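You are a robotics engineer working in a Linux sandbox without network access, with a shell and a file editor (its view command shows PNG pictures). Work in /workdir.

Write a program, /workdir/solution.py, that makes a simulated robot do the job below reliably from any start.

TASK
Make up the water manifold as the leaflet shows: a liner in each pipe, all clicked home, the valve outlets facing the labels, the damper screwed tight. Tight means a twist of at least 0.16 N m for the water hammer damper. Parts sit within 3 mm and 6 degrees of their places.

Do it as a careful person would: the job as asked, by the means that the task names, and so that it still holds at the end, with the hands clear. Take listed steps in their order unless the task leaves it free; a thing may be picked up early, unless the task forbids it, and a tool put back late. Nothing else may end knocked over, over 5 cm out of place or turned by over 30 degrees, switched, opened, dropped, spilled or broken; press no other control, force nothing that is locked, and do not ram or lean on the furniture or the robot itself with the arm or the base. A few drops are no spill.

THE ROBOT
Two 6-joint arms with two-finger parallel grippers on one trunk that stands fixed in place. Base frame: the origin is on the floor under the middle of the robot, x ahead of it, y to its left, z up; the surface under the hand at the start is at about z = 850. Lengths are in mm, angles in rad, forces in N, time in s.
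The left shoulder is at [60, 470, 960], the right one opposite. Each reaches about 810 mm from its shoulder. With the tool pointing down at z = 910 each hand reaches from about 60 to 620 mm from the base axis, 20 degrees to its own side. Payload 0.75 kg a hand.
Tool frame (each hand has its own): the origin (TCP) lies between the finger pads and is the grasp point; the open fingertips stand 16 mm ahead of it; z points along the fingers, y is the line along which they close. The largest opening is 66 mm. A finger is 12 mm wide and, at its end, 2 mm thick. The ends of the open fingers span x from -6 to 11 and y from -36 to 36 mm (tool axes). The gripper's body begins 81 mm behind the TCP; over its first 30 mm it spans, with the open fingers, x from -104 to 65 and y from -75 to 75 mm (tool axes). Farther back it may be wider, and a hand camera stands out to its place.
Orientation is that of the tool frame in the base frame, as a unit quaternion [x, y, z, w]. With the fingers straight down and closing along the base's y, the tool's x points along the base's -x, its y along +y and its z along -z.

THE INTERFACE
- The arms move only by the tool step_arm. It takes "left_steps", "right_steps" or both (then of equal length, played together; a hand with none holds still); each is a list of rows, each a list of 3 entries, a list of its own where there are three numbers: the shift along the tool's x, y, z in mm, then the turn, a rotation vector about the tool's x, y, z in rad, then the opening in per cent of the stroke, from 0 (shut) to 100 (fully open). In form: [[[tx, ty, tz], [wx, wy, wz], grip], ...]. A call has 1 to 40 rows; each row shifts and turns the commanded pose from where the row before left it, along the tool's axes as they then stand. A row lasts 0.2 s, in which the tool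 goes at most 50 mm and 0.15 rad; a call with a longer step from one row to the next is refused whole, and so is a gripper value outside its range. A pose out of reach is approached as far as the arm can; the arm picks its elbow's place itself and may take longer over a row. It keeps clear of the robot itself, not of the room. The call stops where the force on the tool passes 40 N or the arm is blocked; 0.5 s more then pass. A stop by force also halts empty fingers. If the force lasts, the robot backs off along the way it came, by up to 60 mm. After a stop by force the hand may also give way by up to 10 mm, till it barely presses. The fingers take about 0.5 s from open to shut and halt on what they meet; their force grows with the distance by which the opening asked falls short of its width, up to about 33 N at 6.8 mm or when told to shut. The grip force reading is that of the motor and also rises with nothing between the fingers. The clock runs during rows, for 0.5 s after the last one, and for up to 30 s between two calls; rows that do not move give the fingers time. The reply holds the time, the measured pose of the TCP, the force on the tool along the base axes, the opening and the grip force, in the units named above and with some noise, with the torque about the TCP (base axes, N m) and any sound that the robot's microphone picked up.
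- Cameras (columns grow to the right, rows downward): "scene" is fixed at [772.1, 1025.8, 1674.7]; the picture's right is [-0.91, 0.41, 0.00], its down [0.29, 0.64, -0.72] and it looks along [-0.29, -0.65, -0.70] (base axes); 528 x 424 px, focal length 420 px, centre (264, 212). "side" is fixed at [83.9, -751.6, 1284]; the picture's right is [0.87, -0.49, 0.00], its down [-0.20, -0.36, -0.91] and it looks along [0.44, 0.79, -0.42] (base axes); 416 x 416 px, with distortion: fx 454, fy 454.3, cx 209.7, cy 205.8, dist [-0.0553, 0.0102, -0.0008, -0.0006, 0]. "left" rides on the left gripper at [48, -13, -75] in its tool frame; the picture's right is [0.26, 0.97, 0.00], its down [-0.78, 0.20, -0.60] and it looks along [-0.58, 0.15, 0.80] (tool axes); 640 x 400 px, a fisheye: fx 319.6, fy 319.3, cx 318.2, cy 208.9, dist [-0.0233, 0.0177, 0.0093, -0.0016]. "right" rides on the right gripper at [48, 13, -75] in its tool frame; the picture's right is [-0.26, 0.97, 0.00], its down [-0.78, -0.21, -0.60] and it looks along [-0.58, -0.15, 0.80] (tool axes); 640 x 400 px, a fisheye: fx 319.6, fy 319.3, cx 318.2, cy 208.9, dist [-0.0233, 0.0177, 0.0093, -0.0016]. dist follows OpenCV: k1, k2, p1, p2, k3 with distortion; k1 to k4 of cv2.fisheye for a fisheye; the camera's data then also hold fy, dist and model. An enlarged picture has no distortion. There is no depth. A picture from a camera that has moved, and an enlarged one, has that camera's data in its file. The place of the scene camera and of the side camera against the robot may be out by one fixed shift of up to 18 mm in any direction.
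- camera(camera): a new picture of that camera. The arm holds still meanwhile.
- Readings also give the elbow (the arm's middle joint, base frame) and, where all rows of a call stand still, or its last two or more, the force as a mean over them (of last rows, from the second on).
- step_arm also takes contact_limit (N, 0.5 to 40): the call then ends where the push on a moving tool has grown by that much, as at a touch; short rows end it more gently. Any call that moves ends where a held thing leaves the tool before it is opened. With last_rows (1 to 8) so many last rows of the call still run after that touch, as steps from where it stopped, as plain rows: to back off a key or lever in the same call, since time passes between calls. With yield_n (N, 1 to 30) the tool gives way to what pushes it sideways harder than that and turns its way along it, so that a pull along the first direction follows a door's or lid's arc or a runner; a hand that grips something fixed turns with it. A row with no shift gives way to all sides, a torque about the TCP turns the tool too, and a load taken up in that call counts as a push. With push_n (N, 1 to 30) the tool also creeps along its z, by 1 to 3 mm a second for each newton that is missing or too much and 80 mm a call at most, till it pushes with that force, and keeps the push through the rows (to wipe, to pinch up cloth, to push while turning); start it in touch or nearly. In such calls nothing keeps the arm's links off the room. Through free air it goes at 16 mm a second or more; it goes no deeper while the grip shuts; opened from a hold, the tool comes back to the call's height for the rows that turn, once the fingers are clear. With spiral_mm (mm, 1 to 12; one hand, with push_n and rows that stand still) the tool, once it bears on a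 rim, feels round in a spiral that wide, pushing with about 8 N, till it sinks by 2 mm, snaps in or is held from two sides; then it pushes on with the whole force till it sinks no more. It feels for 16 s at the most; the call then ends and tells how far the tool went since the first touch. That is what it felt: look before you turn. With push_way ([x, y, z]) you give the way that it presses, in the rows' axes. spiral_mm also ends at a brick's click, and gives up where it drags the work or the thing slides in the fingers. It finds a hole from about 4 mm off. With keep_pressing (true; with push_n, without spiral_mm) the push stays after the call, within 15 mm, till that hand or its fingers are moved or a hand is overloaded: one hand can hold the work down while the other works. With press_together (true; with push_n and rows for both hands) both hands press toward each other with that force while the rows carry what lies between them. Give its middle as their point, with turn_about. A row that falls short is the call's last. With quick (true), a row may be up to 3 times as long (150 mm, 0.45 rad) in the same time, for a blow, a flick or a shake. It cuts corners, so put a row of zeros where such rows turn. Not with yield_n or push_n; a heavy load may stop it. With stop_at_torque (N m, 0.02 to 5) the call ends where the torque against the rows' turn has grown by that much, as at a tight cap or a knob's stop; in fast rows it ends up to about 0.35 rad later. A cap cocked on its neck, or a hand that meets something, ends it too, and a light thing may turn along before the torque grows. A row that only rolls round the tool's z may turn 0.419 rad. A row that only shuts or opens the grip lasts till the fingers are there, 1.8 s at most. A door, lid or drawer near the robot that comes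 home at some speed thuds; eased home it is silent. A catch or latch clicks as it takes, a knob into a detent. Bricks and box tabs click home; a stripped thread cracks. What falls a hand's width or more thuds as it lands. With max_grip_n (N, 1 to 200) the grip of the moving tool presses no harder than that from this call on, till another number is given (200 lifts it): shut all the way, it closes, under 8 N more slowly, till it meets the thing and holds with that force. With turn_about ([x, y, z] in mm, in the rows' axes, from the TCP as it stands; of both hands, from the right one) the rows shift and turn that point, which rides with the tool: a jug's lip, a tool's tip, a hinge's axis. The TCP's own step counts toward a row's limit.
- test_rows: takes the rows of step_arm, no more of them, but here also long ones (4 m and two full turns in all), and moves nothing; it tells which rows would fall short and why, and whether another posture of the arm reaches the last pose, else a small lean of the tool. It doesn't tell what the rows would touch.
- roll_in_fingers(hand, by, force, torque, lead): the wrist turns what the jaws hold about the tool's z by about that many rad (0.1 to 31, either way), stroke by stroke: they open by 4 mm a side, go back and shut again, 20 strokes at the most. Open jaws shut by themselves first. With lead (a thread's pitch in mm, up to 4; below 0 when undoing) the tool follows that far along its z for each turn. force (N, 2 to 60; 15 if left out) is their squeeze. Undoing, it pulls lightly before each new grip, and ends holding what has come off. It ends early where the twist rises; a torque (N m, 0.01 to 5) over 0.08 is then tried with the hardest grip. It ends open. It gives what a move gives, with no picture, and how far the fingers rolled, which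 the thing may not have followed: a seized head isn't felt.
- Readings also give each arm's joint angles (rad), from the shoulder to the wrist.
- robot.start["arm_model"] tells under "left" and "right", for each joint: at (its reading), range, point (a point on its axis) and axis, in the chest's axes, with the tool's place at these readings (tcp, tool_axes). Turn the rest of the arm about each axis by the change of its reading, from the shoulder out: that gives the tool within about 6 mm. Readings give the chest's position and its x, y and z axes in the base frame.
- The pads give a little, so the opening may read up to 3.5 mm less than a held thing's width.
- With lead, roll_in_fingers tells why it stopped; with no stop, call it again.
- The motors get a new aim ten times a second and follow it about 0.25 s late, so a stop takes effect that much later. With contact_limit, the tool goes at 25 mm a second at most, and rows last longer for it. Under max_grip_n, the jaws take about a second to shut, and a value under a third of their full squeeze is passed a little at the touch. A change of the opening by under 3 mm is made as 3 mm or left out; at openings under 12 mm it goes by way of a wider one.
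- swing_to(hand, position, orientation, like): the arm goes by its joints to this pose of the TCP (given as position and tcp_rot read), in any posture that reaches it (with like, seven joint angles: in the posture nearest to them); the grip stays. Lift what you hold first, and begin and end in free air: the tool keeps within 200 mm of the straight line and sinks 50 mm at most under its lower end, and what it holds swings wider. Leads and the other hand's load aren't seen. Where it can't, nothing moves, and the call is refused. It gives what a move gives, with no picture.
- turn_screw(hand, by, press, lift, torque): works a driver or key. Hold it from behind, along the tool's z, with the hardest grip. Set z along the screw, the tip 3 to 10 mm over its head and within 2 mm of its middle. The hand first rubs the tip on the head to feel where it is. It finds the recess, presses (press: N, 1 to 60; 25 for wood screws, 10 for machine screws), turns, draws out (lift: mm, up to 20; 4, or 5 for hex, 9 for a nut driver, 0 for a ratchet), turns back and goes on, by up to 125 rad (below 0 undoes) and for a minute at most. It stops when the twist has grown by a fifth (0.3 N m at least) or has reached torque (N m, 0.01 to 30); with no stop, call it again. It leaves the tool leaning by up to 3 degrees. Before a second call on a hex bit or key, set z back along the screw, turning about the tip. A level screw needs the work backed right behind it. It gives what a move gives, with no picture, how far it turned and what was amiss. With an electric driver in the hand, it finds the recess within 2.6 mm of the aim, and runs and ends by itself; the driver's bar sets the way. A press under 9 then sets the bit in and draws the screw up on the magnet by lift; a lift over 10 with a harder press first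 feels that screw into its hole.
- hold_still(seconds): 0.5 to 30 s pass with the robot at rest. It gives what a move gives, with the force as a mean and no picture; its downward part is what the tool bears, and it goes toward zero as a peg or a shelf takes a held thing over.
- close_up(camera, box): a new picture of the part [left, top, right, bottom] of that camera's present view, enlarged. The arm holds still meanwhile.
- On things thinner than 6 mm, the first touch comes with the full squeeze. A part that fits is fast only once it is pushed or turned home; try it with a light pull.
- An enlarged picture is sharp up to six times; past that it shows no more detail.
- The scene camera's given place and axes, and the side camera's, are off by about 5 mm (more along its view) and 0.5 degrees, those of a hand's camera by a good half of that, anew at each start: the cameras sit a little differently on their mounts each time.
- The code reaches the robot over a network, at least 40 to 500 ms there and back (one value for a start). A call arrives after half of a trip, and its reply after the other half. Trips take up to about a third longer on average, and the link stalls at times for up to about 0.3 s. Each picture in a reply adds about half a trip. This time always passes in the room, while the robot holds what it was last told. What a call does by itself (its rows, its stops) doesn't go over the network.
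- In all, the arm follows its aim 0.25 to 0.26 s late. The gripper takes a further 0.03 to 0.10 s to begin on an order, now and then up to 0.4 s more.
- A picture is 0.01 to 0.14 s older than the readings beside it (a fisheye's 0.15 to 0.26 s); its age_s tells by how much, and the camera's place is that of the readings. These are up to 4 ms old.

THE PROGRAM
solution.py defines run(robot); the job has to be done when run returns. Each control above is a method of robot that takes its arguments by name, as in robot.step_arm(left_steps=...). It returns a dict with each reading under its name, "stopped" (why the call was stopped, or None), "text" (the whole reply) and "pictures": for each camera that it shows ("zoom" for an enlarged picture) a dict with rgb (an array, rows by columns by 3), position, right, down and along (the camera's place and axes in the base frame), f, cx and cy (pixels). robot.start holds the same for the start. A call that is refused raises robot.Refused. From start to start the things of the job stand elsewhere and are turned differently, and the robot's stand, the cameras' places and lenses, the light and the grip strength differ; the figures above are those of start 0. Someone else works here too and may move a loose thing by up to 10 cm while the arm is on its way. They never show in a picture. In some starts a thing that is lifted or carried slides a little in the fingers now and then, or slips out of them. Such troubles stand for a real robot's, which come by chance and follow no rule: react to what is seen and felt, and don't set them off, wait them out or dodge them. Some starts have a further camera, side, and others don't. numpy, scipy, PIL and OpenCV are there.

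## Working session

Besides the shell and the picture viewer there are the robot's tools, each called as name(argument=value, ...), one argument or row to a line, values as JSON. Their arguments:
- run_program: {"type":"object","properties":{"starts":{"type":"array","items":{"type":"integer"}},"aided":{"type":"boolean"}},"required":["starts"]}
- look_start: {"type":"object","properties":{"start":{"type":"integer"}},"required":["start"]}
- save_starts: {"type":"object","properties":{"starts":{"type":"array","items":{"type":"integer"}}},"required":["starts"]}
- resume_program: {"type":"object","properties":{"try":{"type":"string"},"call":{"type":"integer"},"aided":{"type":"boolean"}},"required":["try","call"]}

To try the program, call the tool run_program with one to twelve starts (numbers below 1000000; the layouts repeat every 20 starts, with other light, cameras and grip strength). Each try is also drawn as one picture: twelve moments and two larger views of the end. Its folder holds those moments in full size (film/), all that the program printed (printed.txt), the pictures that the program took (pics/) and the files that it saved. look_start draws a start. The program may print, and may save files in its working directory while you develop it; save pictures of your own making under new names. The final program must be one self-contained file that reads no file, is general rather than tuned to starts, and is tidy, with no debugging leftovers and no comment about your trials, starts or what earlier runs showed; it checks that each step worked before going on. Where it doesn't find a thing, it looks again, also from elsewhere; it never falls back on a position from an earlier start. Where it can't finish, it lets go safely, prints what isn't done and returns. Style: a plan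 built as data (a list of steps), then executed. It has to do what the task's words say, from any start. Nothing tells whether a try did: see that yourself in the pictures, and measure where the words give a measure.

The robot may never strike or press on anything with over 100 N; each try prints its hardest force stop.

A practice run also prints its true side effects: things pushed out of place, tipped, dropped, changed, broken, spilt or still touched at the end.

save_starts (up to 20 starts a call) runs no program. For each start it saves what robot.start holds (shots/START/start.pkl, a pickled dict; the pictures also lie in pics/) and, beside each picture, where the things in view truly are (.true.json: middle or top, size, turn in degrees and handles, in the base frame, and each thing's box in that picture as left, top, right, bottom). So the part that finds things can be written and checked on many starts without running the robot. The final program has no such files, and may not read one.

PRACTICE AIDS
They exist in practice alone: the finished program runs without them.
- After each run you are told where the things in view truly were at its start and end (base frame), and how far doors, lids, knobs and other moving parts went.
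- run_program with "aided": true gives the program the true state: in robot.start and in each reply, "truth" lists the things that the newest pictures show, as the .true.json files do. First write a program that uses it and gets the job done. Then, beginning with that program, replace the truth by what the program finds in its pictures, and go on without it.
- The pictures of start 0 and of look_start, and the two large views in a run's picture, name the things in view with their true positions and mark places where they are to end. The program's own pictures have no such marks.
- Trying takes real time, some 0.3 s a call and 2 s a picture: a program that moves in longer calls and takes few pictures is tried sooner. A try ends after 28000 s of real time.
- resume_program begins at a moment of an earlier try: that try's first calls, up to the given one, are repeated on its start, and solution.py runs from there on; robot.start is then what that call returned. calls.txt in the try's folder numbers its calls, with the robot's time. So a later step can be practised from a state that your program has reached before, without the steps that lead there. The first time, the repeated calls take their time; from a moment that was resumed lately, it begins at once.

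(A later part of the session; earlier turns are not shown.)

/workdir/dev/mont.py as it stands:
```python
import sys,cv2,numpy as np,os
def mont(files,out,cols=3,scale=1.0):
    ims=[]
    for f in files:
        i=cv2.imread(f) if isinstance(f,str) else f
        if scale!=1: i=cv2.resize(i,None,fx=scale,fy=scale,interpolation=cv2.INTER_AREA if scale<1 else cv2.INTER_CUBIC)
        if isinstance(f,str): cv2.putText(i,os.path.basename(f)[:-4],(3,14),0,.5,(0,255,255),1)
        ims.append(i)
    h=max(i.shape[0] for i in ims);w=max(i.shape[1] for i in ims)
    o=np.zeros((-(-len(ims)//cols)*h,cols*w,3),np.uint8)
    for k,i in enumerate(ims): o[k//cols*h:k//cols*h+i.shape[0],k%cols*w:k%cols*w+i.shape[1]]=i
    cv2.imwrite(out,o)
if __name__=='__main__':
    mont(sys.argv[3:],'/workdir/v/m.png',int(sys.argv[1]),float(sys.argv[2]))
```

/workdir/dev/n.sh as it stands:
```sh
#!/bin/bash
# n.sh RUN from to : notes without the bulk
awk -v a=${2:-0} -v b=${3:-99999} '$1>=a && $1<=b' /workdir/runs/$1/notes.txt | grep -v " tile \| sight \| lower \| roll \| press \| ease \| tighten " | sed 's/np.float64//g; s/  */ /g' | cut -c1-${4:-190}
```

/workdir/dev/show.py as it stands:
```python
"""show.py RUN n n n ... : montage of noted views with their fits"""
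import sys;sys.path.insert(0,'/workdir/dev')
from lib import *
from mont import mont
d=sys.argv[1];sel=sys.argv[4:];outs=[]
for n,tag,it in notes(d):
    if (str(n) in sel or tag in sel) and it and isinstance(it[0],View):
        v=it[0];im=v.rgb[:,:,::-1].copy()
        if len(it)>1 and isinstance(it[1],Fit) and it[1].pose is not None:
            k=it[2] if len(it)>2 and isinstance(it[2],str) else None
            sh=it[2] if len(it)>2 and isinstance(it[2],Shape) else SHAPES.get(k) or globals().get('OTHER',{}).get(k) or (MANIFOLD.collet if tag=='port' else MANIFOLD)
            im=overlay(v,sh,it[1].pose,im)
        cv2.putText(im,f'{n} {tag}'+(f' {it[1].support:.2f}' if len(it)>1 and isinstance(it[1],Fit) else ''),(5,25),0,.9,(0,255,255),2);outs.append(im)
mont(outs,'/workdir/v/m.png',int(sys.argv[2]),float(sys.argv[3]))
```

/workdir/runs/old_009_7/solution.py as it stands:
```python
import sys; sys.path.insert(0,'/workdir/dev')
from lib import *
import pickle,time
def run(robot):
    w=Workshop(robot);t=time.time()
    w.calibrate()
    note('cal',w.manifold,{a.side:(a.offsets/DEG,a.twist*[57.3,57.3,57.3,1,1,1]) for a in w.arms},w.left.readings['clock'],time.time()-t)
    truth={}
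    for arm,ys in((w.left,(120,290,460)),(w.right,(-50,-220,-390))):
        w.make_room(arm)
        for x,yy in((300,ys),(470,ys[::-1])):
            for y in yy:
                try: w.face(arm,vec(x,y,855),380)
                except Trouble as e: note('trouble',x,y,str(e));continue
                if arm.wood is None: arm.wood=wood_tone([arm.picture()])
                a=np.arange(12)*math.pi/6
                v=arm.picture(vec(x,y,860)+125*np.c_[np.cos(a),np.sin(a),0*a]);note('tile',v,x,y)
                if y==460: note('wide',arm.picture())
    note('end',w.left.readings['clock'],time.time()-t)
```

run_program(
  starts=[3,7,10,11,13,14,15,17,18,19],
  aided=true,
)

```text
start 3: the program ran to its end; ended at 1328 s after 1033 calls; force stops 0; side effects: manifold wheel dishes on the floor; picture: runs/029_start3/film.png
truly, at the start (base frame, mm): brass manifold middle [435.0, 232.0, 887.0], turned -89.0 degrees; pipe liner middle [542.0, 445.0, 863.0], turned -81.0 degrees; pipe liner middle [340.0, 206.0, 863.0], turned 66.0 degrees; pipe liner middle [514.0, 327.0, 863.0], turned -107.0 degrees; pipe liner middle [356.0, 301.0, 863.0], turned -66.0 degrees; short pipe middle [448.0, 492.0, 898.0], turned -94.0 degrees; appliance valve middle [447.0, -8.0, 862.0], turned -165.0 degrees; blue handwheel middle [375.0, -15.0, 861.0], turned -37.0 degrees; long pipe middle [492.0, 489.0, 920.0], turned -94.0 degrees; appliance valve middle [514.0, -40.0, 862.0], turned -139.0 degrees; green handwheel middle [499.0, -154.0, 861.0], turned 147.0 degrees; short pipe middle [404.0, 495.0, 898.0], turned -94.0 degrees; appliance valve middle [466.0, -224.0, 862.0], turned -61.0 degrees; yellow handwheel middle [371.0, -99.0, 861.0], turned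 178.0 degrees; pipe stub middle [541.0, 510.0, 857.0], turned -97.0 degrees; stop end middle [429.0, -135.0, 862.0], turned 100.0 degrees
truly, at the end (base frame, mm): brass manifold middle [432.0, 232.0, 887.0], turned -90.0 degrees; pipe liner middle [440.0, 172.0, 949.0], turned -125.0 degrees; pipe liner middle [440.0, 352.0, 975.0], turned 29.0 degrees; pipe liner middle [440.0, 233.0, 975.0], turned 164.0 degrees; pipe liner middle [440.0, 293.0, 1019.0], turned 74.0 degrees; short pipe middle [440.0, 352.0, 945.0], turned -5.0 degrees; appliance valve middle [431.0, 353.0, 997.0], turned -91.0 degrees; blue handwheel middle [439.0, 353.0, 1030.0], turned -37.0 degrees; long pipe middle [440.0, 292.0, 967.0], turned -68.0 degrees; appliance valve middle [432.0, 232.0, 997.0], turned -89.0 degrees; green handwheel middle [499.0, -154.0, 861.0], turned 147.0 degrees; short pipe middle [440.0, 232.0, 945.0], turned -157.0 degrees; appliance valve middle [431.0, 293.0, 1041.0], turned -89.0 degrees; yellow handwheel middle [1083.0, 929.0, 17.0], turned -98.0 degrees; pipe stub middle [440.0, 172.0, 932.0], turned -109.0 degrees; stop end middle [440.0, 172.0, 957.0], turned 29.0 degrees
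valve on the washer port: the right hand was stopped on its way
yellow wheel on the dishes port: the yellow wheel is not where it was seen
stopped: no yellow wheel was found
not done: yellow wheel on the dishes port; green wheel on the washer port

start 7: the program ran to its end; ended at 2197 s after 1377 calls; force stops 0; side effects: none; picture: runs/029_start7/film.png
truly, at the start (base frame, mm): brass manifold middle [335.0, 130.0, 887.0], turned -90.0 degrees; pipe liner middle [259.0, 170.0, 863.0], turned -87.0 degrees; pipe liner middle [425.0, 306.0, 856.0], turned -169.0 degrees; pipe liner middle [409.0, 91.0, 863.0], turned -43.0 degrees; pipe liner middle [254.0, 240.0, 863.0], turned -48.0 degrees; short pipe middle [374.0, 405.0, 898.0], turned -80.0 degrees; appliance valve middle [359.0, -81.0, 862.0], turned 89.0 degrees; blue handwheel middle [308.0, -152.0, 861.0], turned 79.0 degrees; long pipe middle [417.0, 413.0, 920.0], turned -80.0 degrees; appliance valve middle [407.0, -150.0, 862.0], turned 105.0 degrees; green handwheel middle [309.0, -427.0, 861.0], turned 68.0 degrees; short pipe middle [331.0, 398.0, 898.0], turned -80.0 degrees; appliance valve middle [399.0, -216.0, 881.0], turned -46.0 degrees; yellow handwheel middle [245.0, 51.0, 861.0], turned 31.0 degrees; pipe stub middle [428.0, 191.0, 857.0], turned -146.0 degrees; stop end middle [244.0, -148.0, 862.0], turned -122.0 degrees
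truly, at the end (base frame, mm): brass manifold middle [334.0, 129.0, 887.0], turned -90.0 degrees; pipe liner middle [342.0, 189.0, 1019.0], turned 123.0 degrees; pipe liner middle [342.0, 69.0, 949.0], turned -162.0 degrees; pipe liner middle [343.0, 130.0, 975.0], turned 47.0 degrees; pipe liner middle [343.0, 250.0, 975.0], turned 59.0 degrees; short pipe middle [342.0, 129.0, 945.0], turned -9.0 degrees; appliance valve middle [335.0, 249.0, 997.0], turned -91.0 degrees; blue handwheel middle [343.0, 249.0, 1030.0], turned 108.0 degrees; long pipe middle [343.0, 189.0, 967.0], turned -77.0 degrees; appliance valve middle [334.0, 190.0, 1041.0], turned -90.0 degrees; green handwheel middle [342.0, 190.0, 1074.0], turned 36.0 degrees; short pipe middle [343.0, 249.0, 945.0], turned 52.0 degrees; appliance valve middle [334.0, 130.0, 997.0], turned -91.0 degrees; yellow handwheel middle [342.0, 130.0, 1030.0], turned 136.0 degrees; pipe stub middle [342.0, 69.0, 932.0], turned 179.0 degrees; stop end middle [342.0, 69.0, 957.0], turned -165.0 degrees
liner on the spare port: the liner has slipped out
all steps are done

start 10: the program ran to its end; ended at 1843 s after 1278 calls; force stops 0; side effects: none; picture: runs/029_start10/film.png
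truly, at the start (base frame, mm): brass manifold middle [335.0, 130.0, 887.0], turned -90.0 degrees; pipe liner middle [226.0, 397.0, 863.0], turned 10.0 degrees; pipe liner middle [427.0, 245.0, 863.0], turned 26.0 degrees; pipe liner middle [435.0, 33.0, 863.0], turned -63.0 degrees; pipe liner middle [231.0, 300.0, 863.0], turned -156.0 degrees; short pipe middle [344.0, 406.0, 898.0], turned -90.0 degrees; appliance valve middle [418.0, -345.0, 862.0], turned -67.0 degrees; blue handwheel middle [372.0, -91.0, 861.0], turned 1.0 degrees; long pipe middle [388.0, 407.0, 920.0], turned -90.0 degrees; appliance valve middle [346.0, -216.0, 862.0], turned 93.0 degrees; green handwheel middle [339.0, -356.0, 861.0], turned 93.0 degrees; short pipe middle [300.0, 406.0, 898.0], turned -90.0 degrees; appliance valve middle [258.0, -86.0, 862.0], turned 74.0 degrees; yellow handwheel middle [419.0, -35.0, 861.0], turned -173.0 degrees; pipe stub middle [249.0, 247.0, 857.0], turned 176.0 degrees; stop end middle [386.0, -151.0, 862.0], turned 141.0 degrees
truly, at the end (base frame, mm): brass manifold middle [334.0, 130.0, 887.0], turned -90.0 degrees; pipe liner middle [342.0, 70.0, 949.0], turned 71.0 degrees; pipe liner middle [341.0, 250.0, 975.0], turned -33.0 degrees; pipe liner middle [342.0, 129.0, 975.0], turned -3.0 degrees; pipe liner middle [341.0, 190.0, 1019.0], turned -93.0 degrees; short pipe middle [342.0, 130.0, 945.0], turned -174.0 degrees; appliance valve middle [333.0, 190.0, 1041.0], turned -90.0 degrees; blue handwheel middle [341.0, 250.0, 1030.0], turned -60.0 degrees; long pipe middle [342.0, 190.0, 967.0], turned 17.0 degrees; appliance valve middle [334.0, 130.0, 997.0], turned -90.0 degrees; green handwheel middle [341.0, 190.0, 1074.0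], turned -57.0 degrees; short pipe middle [341.0, 250.0, 945.0], turned 137.0 degrees; appliance valve middle [333.0, 249.0, 997.0], turned -89.0 degrees; yellow handwheel middle [342.0, 130.0, 1030.0], turned -53.0 degrees; pipe stub middle [343.0, 70.0, 932.0], turned -88.0 degrees; stop end middle [343.0, 70.0, 957.0], turned -150.0 degrees
liner on the spare port: a finger met something beside the liner
liner on the spare port: a finger met something beside the liner
blue wheel on the sink port: the blue wheel is not where it was seen
all steps are done

start 11: the program ran to its end; ended at 1942 s after 1306 calls; force stops 0; side effects: none; picture: runs/029_start11/film.png
truly, at the start (base frame, mm): brass manifold middle [335.0, 80.0, 887.0], turned -90.0 degrees; pipe liner middle [348.0, 264.0, 856.0], turned 0.0 degrees; pipe liner middle [451.0, 210.0, 863.0], turned -12.0 degrees; pipe liner middle [253.0, 149.0, 863.0], turned -174.0 degrees; pipe liner middle [421.0, 91.0, 863.0], turned 19.0 degrees; short pipe middle [344.0, 358.0, 898.0], turned -86.0 degrees; appliance valve middle [420.0, 154.0, 862.0], turned -106.0 degrees; blue handwheel middle [283.0, -184.0, 861.0], turned -92.0 degrees; long pipe middle [388.0, 362.0, 920.0], turned -86.0 degrees; appliance valve middle [419.0, 23.0, 862.0], turned 4.0 degrees; green handwheel middle [240.0, -241.0, 861.0], turned -106.0 degrees; short pipe middle [300.0, 355.0, 898.0], turned -86.0 degrees; appliance valve middle [355.0, -258.0, 862.0], turned -128.0 degrees; yellow handwheel middle [411.0, -362.0, 861.0], turned -6.0 degrees; pipe stub middle [410.0, 229.0, 857.0], turned 81.0 degrees; stop end middle [361.0, -145.0, 862.0], turned 173.0 degrees
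truly, at the end (base frame, mm): brass manifold middle [334.0, 79.0, 887.0], turned -90.0 degrees; pipe liner middle [343.0, 19.0, 949.0], turned 180.0 degrees; pipe liner middle [342.0, 199.0, 975.0], turned -64.0 degrees; pipe liner middle [343.0, 139.0, 1019.0], turned -25.0 degrees; pipe liner middle [342.0, 79.0, 975.0], turned 3.0 degrees; short pipe middle [342.0, 79.0, 945.0], turned -99.0 degrees; appliance valve middle [334.0, 79.0, 997.0], turned -90.0 degrees; blue handwheel middle [342.0, 199.0, 1030.0], turned 102.0 degrees; long pipe middle [342.0, 139.0, 967.0], turned -81.0 degrees; appliance valve middle [334.0, 139.0, 1041.0], turned -90.0 degrees; green handwheel middle [341.0, 139.0, 1074.0], turned -151.0 degrees; short pipe middle [343.0, 199.0, 945.0], turned 38.0 degrees; appliance valve middle [334.0, 199.0, 997.0], turned -90.0 degrees; yellow handwheel middle [342.0, 79.0, 1030.0], turned -67.0 degrees; pipe stub middle [342.0, 19.0, 932.0], turned -78.0 degrees; stop end middle [342.0, 19.0, 957.0], turned -44.0 degrees
damper on the damper port: a finger met something beside the damper
valve on the washer port: a finger met something beside the valve
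all steps are done

start 13: the program ran to its end; ended at 1644 s after 1262 calls; force stops 0; side effects: none; picture: runs/029_start13/film.png
truly, at the start (base frame, mm): brass manifold middle [335.0, 80.0, 887.0], turned -90.0 degrees; pipe liner middle [415.0, 212.0, 863.0], turned 121.0 degrees; pipe liner middle [421.0, 178.0, 863.0], turned 94.0 degrees; pipe liner middle [437.0, 145.0, 863.0], turned 87.0 degrees; pipe liner middle [255.0, -1.0, 863.0], turned 106.0 degrees; short pipe middle [333.0, 353.0, 898.0], turned -86.0 degrees; appliance valve middle [250.0, 74.0, 862.0], turned 97.0 degrees; blue handwheel middle [363.0, -214.0, 861.0], turned 1.0 degrees; long pipe middle [377.0, 356.0, 920.0], turned -86.0 degrees; appliance valve middle [258.0, -472.0, 862.0], turned -158.0 degrees; green handwheel middle [353.0, -161.0, 861.0], turned -7.0 degrees; short pipe middle [289.0, 350.0, 898.0], turned -86.0 degrees; appliance valve middle [272.0, -200.0, 862.0], turned -104.0 degrees; yellow handwheel middle [415.0, -143.0, 861.0], turned -39.0 degrees; pipe stub middle [249.0, 195.0, 857.0], turned -30.0 degrees; stop end middle [354.0, -284.0, 862.0], turned -85.0 degrees
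truly, at the end (base frame, mm): brass manifold middle [338.0, 81.0, 887.0], turned -92.0 degrees; pipe liner middle [344.0, 21.0, 949.0], turned -127.0 degrees; pipe liner middle [346.0, 81.0, 975.0], turned 13.0 degrees; pipe liner middle [350.0, 200.0, 975.0], turned 72.0 degrees; pipe liner middle [348.0, 140.0, 1019.0], turned -91.0 degrees; short pipe middle [346.0, 80.0, 945.0], turned -173.0 degrees; appliance valve middle [341.0, 201.0, 997.0], turned -92.0 degrees; blue handwheel middle [349.0, 200.0, 1030.0], turned -164.0 degrees; long pipe middle [348.0, 140.0, 967.0], turned 145.0 degrees; appliance valve middle [339.0, 141.0, 1041.0], turned -91.0 degrees; green handwheel middle [347.0, 140.0, 1074.0], turned -67.0 degrees; short pipe middle [349.0, 200.0, 945.0], turned -7.0 degrees; appliance valve middle [338.0, 81.0, 997.0], turned -92.0 degrees; yellow handwheel middle [346.0, 81.0, 1030.0], turned -160.0 degrees; pipe stub middle [344.0, 20.0, 932.0], turned -180.0 degrees; stop end middle [344.0, 20.0, 957.0], turned -30.0 degrees
all steps are done

start 14: the program ran to its end; ended at 1446 s after 1140 calls; force stops 0; side effects: none; picture: runs/029_start14/film.png
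truly, at the start (base frame, mm): brass manifold middle [378.0, 182.0, 887.0], turned -88.0 degrees; pipe liner middle [287.0, 227.0, 863.0], turned -118.0 degrees; pipe liner middle [446.0, 384.0, 863.0], turned -5.0 degrees; pipe liner middle [450.0, 416.0, 863.0], turned 86.0 degrees; pipe liner middle [392.0, 399.0, 869.0], turned -89.0 degrees; short pipe middle [347.0, 454.0, 898.0], turned -89.0 degrees; appliance valve middle [278.0, 111.0, 862.0], turned 91.0 degrees; blue handwheel middle [342.0, -175.0, 861.0], turned 89.0 degrees; long pipe middle [391.0, 455.0, 920.0], turned -89.0 degrees; appliance valve middle [365.0, -43.0, 862.0], turned 82.0 degrees; green handwheel middle [274.0, -326.0, 861.0], turned -98.0 degrees; short pipe middle [303.0, 453.0, 898.0], turned -89.0 degrees; appliance valve middle [423.0, -142.0, 862.0], turned 1.0 degrees; yellow handwheel middle [363.0, -306.0, 861.0], turned -13.0 degrees; pipe stub middle [259.0, 452.0, 885.0], turned -89.0 degrees; stop end middle [249.0, -130.0, 862.0], turned 51.0 degrees
truly, at the end (base frame, mm): brass manifold middle [380.0, 183.0, 887.0], turned -91.0 degrees; pipe liner middle [389.0, 304.0, 975.0], turned -105.0 degrees; pipe liner middle [388.0, 243.0, 1019.0], turned -55.0 degrees; pipe liner middle [387.0, 183.0, 975.0], turned -5.0 degrees; pipe liner middle [387.0, 123.0, 949.0], turned -77.0 degrees; short pipe middle [388.0, 183.0, 945.0], turned -174.0 degrees; appliance valve middle [379.0, 183.0, 997.0], turned -91.0 degrees; blue handwheel middle [389.0, 303.0, 1030.0], turned 104.0 degrees; long pipe middle [388.0, 243.0, 967.0], turned 137.0 degrees; appliance valve middle [381.0, 303.0, 997.0], turned -91.0 degrees; green handwheel middle [388.0, 243.0, 1074.0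], turned 7.0 degrees; short pipe middle [389.0, 303.0, 945.0], turned 123.0 degrees; appliance valve middle [380.0, 243.0, 1041.0], turned -91.0 degrees; yellow handwheel middle [387.0, 183.0, 1030.0], turned 32.0 degrees; pipe stub middle [387.0, 123.0, 932.0], turned -161.0 degrees; stop end middle [387.0, 123.0, 957.0], turned -165.0 degrees
all steps are done

start 15: the program ran to its end; ended at 1641 s after 1090 calls; force stops 0; side effects: none; picture: runs/029_start15/film.png
truly, at the start (base frame, mm): brass manifold middle [335.0, 280.0, 887.0], turned -90.0 degrees; pipe liner middle [235.0, 395.0, 863.0], turned 151.0 degrees; pipe liner middle [234.0, 443.0, 863.0], turned 43.0 degrees; pipe liner middle [427.0, 321.0, 863.0], turned 107.0 degrees; pipe liner middle [499.0, 305.0, 863.0], turned 1.0 degrees; short pipe middle [348.0, 561.0, 898.0], turned -90.0 degrees; appliance valve middle [257.0, -19.0, 862.0], turned 162.0 degrees; blue handwheel middle [244.0, 195.0, 861.0], turned 90.0 degrees; long pipe middle [392.0, 561.0, 920.0], turned -90.0 degrees; appliance valve middle [244.0, 74.0, 862.0], turned -173.0 degrees; green handwheel middle [421.0, 193.0, 861.0], turned 180.0 degrees; short pipe middle [304.0, 561.0, 898.0], turned -90.0 degrees; appliance valve middle [344.0, 44.0, 862.0], turned -167.0 degrees; yellow handwheel middle [361.0, -168.0, 861.0], turned 158.0 degrees; pipe stub middle [431.0, 403.0, 857.0], turned 107.0 degrees; stop end middle [325.0, -82.0, 862.0], turned 143.0 degrees
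truly, at the end (base frame, mm): brass manifold middle [333.0, 281.0, 887.0], turned -91.0 degrees; pipe liner middle [342.0, 341.0, 1019.0], turned -125.0 degrees; pipe liner middle [343.0, 401.0, 975.0], turned -32.0 degrees; pipe liner middle [339.0, 221.0, 949.0], turned 1.0 degrees; pipe liner middle [340.0, 281.0, 975.0], turned -104.0 degrees; short pipe middle [343.0, 401.0, 945.0], turned 126.0 degrees; appliance valve middle [332.0, 281.0, 997.0], turned -92.0 degrees; blue handwheel middle [342.0, 401.0, 1030.0], turned -45.0 degrees; long pipe middle [342.0, 341.0, 967.0], turned 112.0 degrees; appliance valve middle [334.0, 401.0, 997.0], turned -92.0 degrees; green handwheel middle [341.0, 341.0, 1074.0], turned -166.0 degrees; short pipe middle [341.0, 281.0, 945.0], turned 105.0 degrees; appliance valve middle [333.0, 341.0, 1041.0], turned -92.0 degrees; yellow handwheel middle [340.0, 281.0, 1030.0], turned 174.0 degrees; pipe stub middle [339.0, 221.0, 932.0], turned 103.0 degrees; stop end middle [339.0, 221.0, 957.0], turned -151.0 degrees
all steps are done

start 17: the program ran to its end; ended at 41 s after 20 calls; force stops 0; side effects: none; picture: runs/029_start17/film.png
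truly, at the start (base frame, mm): brass manifold middle [385.0, 130.0, 887.0], turned -90.0 degrees; pipe liner middle [280.0, 339.0, 863.0], turned -80.0 degrees; pipe liner middle [625.0, 321.0, 863.0], turned -59.0 degrees; pipe liner middle [501.0, 170.0, 863.0], turned 40.0 degrees; pipe liner middle [470.0, 212.0, 863.0], turned -80.0 degrees; short pipe middle [419.0, 391.0, 898.0], turned -91.0 degrees; appliance valve middle [300.0, 193.0, 862.0], turned 83.0 degrees; blue handwheel middle [335.0, -425.0, 861.0], turned -165.0 degrees; long pipe middle [463.0, 390.0, 920.0], turned -91.0 degrees; appliance valve middle [442.0, -180.0, 862.0], turned 113.0 degrees; green handwheel middle [334.0, -219.0, 861.0], turned -96.0 degrees; short pipe middle [375.0, 392.0, 898.0], turned -91.0 degrees; appliance valve middle [333.0, -144.0, 862.0], turned 4.0 degrees; yellow handwheel middle [418.0, -105.0, 861.0], turned -110.0 degrees; pipe stub middle [485.0, 76.0, 857.0], turned 98.0 degrees; stop end middle [396.0, -263.0, 862.0], turned -102.0 degrees
truly, at the end (base frame, mm): brass manifold middle [385.0, 130.0, 887.0], turned -90.0 degrees; pipe liner middle [280.0, 339.0, 863.0], turned -80.0 degrees; pipe liner middle [625.0, 321.0, 863.0], turned -59.0 degrees; pipe liner middle [501.0, 170.0, 863.0], turned 40.0 degrees; pipe liner middle [470.0, 212.0, 863.0], turned -80.0 degrees; short pipe middle [419.0, 391.0, 898.0], turned -91.0 degrees; appliance valve middle [300.0, 193.0, 862.0], turned 83.0 degrees; blue handwheel middle [335.0, -425.0, 861.0], turned -165.0 degrees; long pipe middle [463.0, 390.0, 920.0], turned -91.0 degrees; appliance valve middle [442.0, -180.0, 862.0], turned 113.0 degrees; green handwheel middle [334.0, -219.0,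 861.0], turned -96.0 degrees; short pipe middle [375.0, 392.0, 898.0], turned -91.0 degrees; appliance valve middle [333.0, -144.0, 862.0], turned 4.0 degrees; yellow handwheel middle [418.0, -105.0, 861.0], turned -110.0 degrees; pipe stub middle [485.0, 76.0, 857.0], turned 98.0 degrees; stop end middle [396.0, -263.0, 862.0], turned -102.0 degrees
stopped: the right camera did not see the manifold well enough
not done: damper on the damper port; long pipe on the washer port; short pipe on the sink port; short pipe on the dishes port; pipe stub on the spare port; liner on the sink port; liner on the washer port; liner on the dishes port; liner on the spare port; stop end on the spare port; valve on the sink port; valve on the dishes port; valve on the washer port; blue wheel on the sink port; yellow wheel on the dishes port; green wheel on the washer port

start 18: the program ran to its end; ended at 1619 s after 1119 calls; force stops 0; side effects: none; picture: runs/029_start18/film.png
truly, at the start (base frame, mm): brass manifold middle [335.0, 80.0, 887.0], turned -90.0 degrees; pipe liner middle [441.0, 282.0, 863.0], turned -148.0 degrees; pipe liner middle [363.0, 380.0, 863.0], turned 180.0 degrees; pipe liner middle [444.0, 322.0, 863.0], turned 136.0 degrees; pipe liner middle [436.0, 127.0, 863.0], turned -82.0 degrees; short pipe middle [340.0, 343.0, 898.0], turned -93.0 degrees; appliance valve middle [400.0, -129.0, 862.0], turned -79.0 degrees; blue handwheel middle [421.0, 19.0, 861.0], turned -166.0 degrees; long pipe middle [384.0, 341.0, 920.0], turned -93.0 degrees; appliance valve middle [254.0, -238.0, 862.0], turned 25.0 degrees; green handwheel middle [304.0, -460.0, 861.0], turned 59.0 degrees; short pipe middle [296.0, 345.0,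 898.0], turned -93.0 degrees; appliance valve middle [301.0, -148.0, 862.0], turned -129.0 degrees; yellow handwheel middle [354.0, -256.0, 861.0], turned 157.0 degrees; pipe stub middle [249.0, 233.0, 857.0], turned -18.0 degrees; stop end middle [430.0, -273.0, 862.0], turned 84.0 degrees
truly, at the end (base frame, mm): brass manifold middle [334.0, 78.0, 887.0], turned -91.0 degrees; pipe liner middle [342.0, 138.0, 1019.0], turned -64.0 degrees; pipe liner middle [341.0, 18.0, 949.0], turned 68.0 degrees; pipe liner middle [342.0, 78.0, 975.0], turned 90.0 degrees; pipe liner middle [343.0, 198.0, 975.0], turned -41.0 degrees; short pipe middle [342.0, 78.0, 945.0], turned 18.0 degrees; appliance valve middle [334.0, 139.0, 1041.0], turned -91.0 degrees; blue handwheel middle [343.0, 198.0, 1030.0], turned -77.0 degrees; long pipe middle [342.0, 138.0, 967.0], turned -4.0 degrees; appliance valve middle [333.0, 78.0, 997.0], turned -91.0 degrees; green handwheel middle [341.0, 139.0, 1074.0], turned 59.0 degrees; short pipe middle [343.0, 198.0, 945.0], turned -6.0 degrees; appliance valve middle [334.0, 198.0, 997.0], turned -91.0 degrees; yellow handwheel middle [341.0, 79.0, 1030.0], turned 66.0 degrees; pipe stub middle [341.0, 18.0, 932.0], turned -164.0 degrees; stop end middle [341.0, 18.0, 957.0], turned -167.0 degrees
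all steps are done

start 19: the program crashed; ended at 933 s after 717 calls; force stops 0; side effects: none; picture: runs/029_start19/film.png
truly, at the start (base frame, mm): brass manifold middle [385.0, 180.0, 887.0], turned -90.0 degrees; pipe liner middle [312.0, 107.0, 863.0], turned 82.0 degrees; pipe liner middle [482.0, 280.0, 863.0], turned 125.0 degrees; pipe liner middle [384.0, 396.0, 869.0], turned -95.0 degrees; pipe liner middle [480.0, 72.0, 863.0], turned -153.0 degrees; short pipe middle [389.0, 451.0, 898.0], turned -95.0 degrees; appliance valve middle [406.0, -42.0, 862.0], turned -102.0 degrees; blue handwheel middle [305.0, -61.0, 861.0], turned -123.0 degrees; long pipe middle [432.0, 448.0, 920.0], turned -95.0 degrees; appliance valve middle [465.0, 228.0, 862.0], turned 89.0 degrees; green handwheel middle [477.0, 23.0, 861.0], turned 5.0 degrees; short pipe middle [345.0, 455.0, 898.0], turned -95.0 degrees; appliance valve middle [452.0, -51.0, 862.0], turned 115.0 degrees; yellow handwheel middle [321.0, -132.0, 861.0], turned 44.0 degrees; pipe stub middle [297.0, 265.0, 857.0], turned 173.0 degrees; stop end middle [410.0, -139.0, 862.0], turned 10.0 degrees
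truly, at the end (base frame, mm): brass manifold middle [380.0, 181.0, 887.0], turned -93.0 degrees; pipe liner middle [390.0, 241.0, 1019.0], turned 47.0 degrees; pipe liner middle [388.0, 181.0, 975.0], turned -30.0 degrees; pipe liner middle [379.0, 396.0, 869.0], turned -94.0 degrees; pipe liner middle [394.0, 301.0, 975.0], turned 178.0 degrees; short pipe middle [388.0, 181.0, 945.0], turned -173.0 degrees; appliance valve middle [406.0, -42.0, 862.0], turned -102.0 degrees; blue handwheel middle [305.0, -61.0, 861.0], turned -123.0 degrees; long pipe middle [391.0, 241.0, 967.0], turned 126.0 degrees; appliance valve middle [465.0, 228.0, 862.0], turned 89.0 degrees; green handwheel middle [477.0, 23.0, 861.0], turned 5.0 degrees; short pipe middle [394.0, 301.0, 945.0], turned -80.0 degrees; appliance valve middle [452.0, -51.0, 862.0], turned 115.0 degrees; yellow handwheel middle [321.0, -132.0, 861.0], turned 44.0 degrees; pipe stub middle [385.0, 121.0, 932.0], turned -3.0 degrees; stop end middle [410.0, -139.0, 862.0], turned 10.0 degrees
liner on the sink port: the liner is not where it was seen
Traceback (most recent call last):
  File "/workdir/src/z_plan.py", line 86, in run
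    carry_out(shop, todo[0])
    ~~~~~~~~~^^^^^^^^^^^^^^^
  File "/workdir/src/z_plan.py", line 59, in carry_out
    step.action(shop, step.port, bring(shop, step.part))
                                 ~~~~~^^^^^^^^^^^^^^^^^
  File "/workdir/src/j_handling.py", line 416, in bring
    pick(shop, kind)
    ~~~~^^^^^^^^^^^^
  File "/workdir/src/j_handling.py", line 178, in pick
    rated = [(*best_hold(shop, thing, shop.crowding([thing])), thing) for thing in candidates(shop, kind)]
                                                                                   ~~~~~~~~~~^^^^^^^^^^^^
  File "/workdir/src/i_survey.py", line 179, in candidates
    search(shop, kind)
    ~~~~~~^^^^^^^^^^^^
  File "/workdir/src/i_survey.py", line 172, in search
    if confirm(shop, sighting):
       ~~~~~~~^^^^^^^^^^^^^^^^
  File "/workdir/src/i_survey.py", line 148, in confirm
    sightings += sight_parts(view, [sighting.kind], shop.level)
                 ~~~~~~~~~~~^^^^^^^^^^^^^^^^^^^^^^^^^^^^^^^^^^^
  File "/workdir/src/g_finding.py", line 243, in sight_parts
    for sighting in map(refined, colour_matches(view, maps, scale, kind, level)):
                                 ~~~~~~~~~~~~~~^^^^^^^^^^^^^^^^^^^^^^^^^^^^^^^^
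  File "/workdir/src/g_finding.py", line 208, in colour_matches
    scores = likeness(view, maps, probes(shown, pose, view.eye), some - some.mean(0))
                                  ~~~~~~^^^^^^^^^^^^^^^^^^^^^^^
  File "/workdir/src/g_finding.py", line 95, in probes
    rows[:, 4] /= rows[:, 4].sum()
    ~~~~^^^^^^
IndexError: too many indices for array: array is 1-dimensional, but 2 were indexed
```

```bash
cd /workdir; dev/n.sh 029_start3 0 9999 150 | awk '/STEP blue wheel/{f=1} f' | head -40; echo; dev/n.sh 029_start17; grep " sight " runs/029_start17/notes.txt | tr '\n' ';'; python3 dev/show.py runs/029_start17 4 0.5 spot sight
```

```text
511 STEP blue wheel on the sink port 1163.00 cp 13 call 921
512 hold blue wheel [373.51 -6.77 860.5 ] left top 300 0 0 15 48.50 0.27
513 inspect view fit 0.84/152 blue wheel [ 0.06 0.29 14.11 -0.88 -1.32 0.28] [0.84]
514 inspect view fit 0.81/144 blue wheel [ 0.01 0. 0.03 -0.16 0.37 -0.15] [0.81]
515 take blue wheel 32.60 32.50 [6.2, -8.4, 0.3]
516 seat view fit 0.84/118 blue wheel [-132.34 -119.44 0.51 1.35 0.33 24.57] [ 0.15 0.13 -0.16] [-0.02 0.01 -1. ]
517 yaw 300.00 0.90 0.68 [-12.38 12.17 -24.73]
518 seat view fit 0.85/117 blue wheel [-132.65 -120.39 0.62 1.5 0.46 24.4 ] [-0.4 -0.35 -0.3 ] [-0.01 0.01 -1. ]
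519 target view fit 0.83/154 [ 0.13 0.29 -0.5 -0.09 0.43 -0.05]
537 base view fit 0.86/297 [ 0.06 0.33 -0.04 -0.36 -0.32 -1.06]
538 fitted view fit 0.81/146 blue wheel [ 0.15 0.12 0.23 -0.22 -0.18 0.99] [0.81, 0.81, 0.4, 0.39] True
539 STEP yellow wheel on the dishes port 1203.10 cp 14 call 957
540 hold yellow wheel [370.97 -91.72 860.5 ] left top 300 -16 0 15 48.50 1.28
541 inspect view fit 0.04/139 yellow wheel [ 0.01 0.02 23.93 2.29 -0.45 0.06] [0.04]
542 TROUBLE yellow wheel on the dishes port the yellow wheel is not where it was seen

1 spot view fit 0.92/561
2 sight view fit 0.42/477;3 sight view fit 0.46/419;4 sight view fit 0.47/429;5 sight view fit 0.47/430;6 sight view fit 0.91/351;7 sight view fit 0.95/369;8 sight view fit 0.93/384;
```

View /workdir/v/m.png

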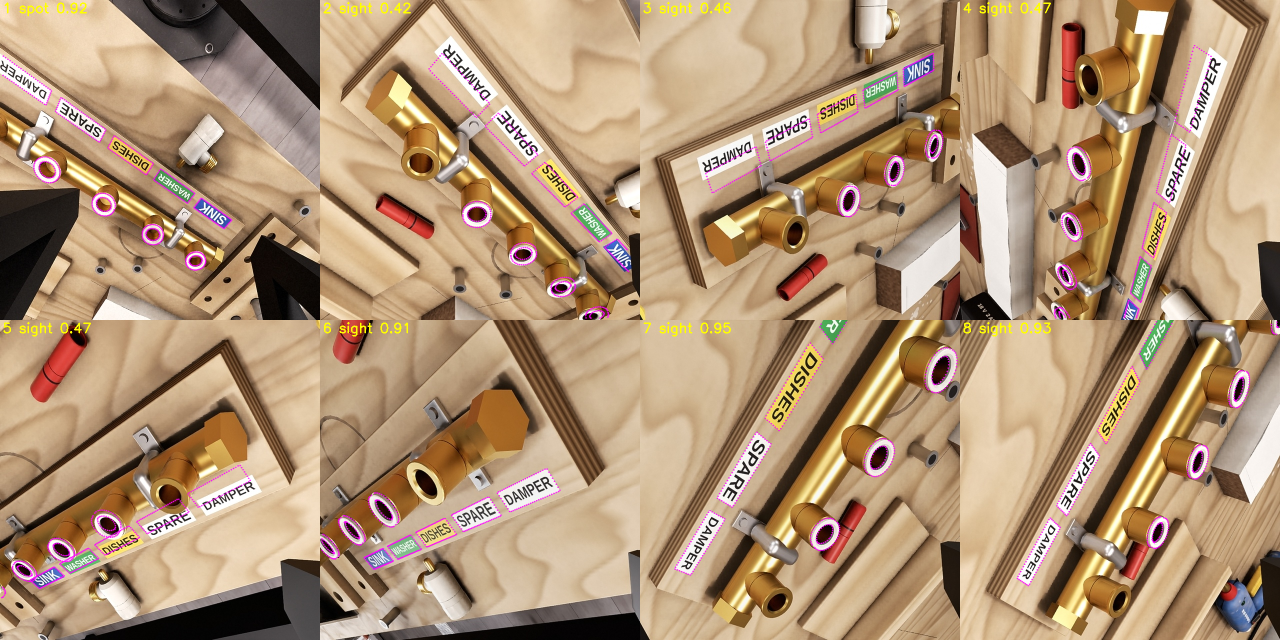

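```bash
cd /workdir; ls; wc -l src/*.py; cat solution.py; ls runs | tail -20
```

```text
dev
pics
runs
shots
solution.py
src
src_022
src_023
src_025
src_027
src_old
start0
v
   183 src/a_geometry.py
   232 src/b_view.py
   361 src/c_shapes.py
    84 src/d_bench.py
   242 src/e_arm.py
    42 src/f_calibration.py
   344 src/g_finding.py
   135 src/h_workshop.py
   183 src/i_survey.py
   428 src/j_handling.py
   375 src/k_fitting.py
    91 src/z_plan.py
  2700 total
import sys; sys.path.insert(0,'/workdir/dev')
from lib import *
028_start14
028_start15
028_start16
028_start17
028_start18
028_start19
028_start3
028_start6
028_start7
029_start10
029_start11
029_start13
029_start14
029_start15
029_start17
029_start18
029_start19
029_start3
029_start7
old_009_7
```

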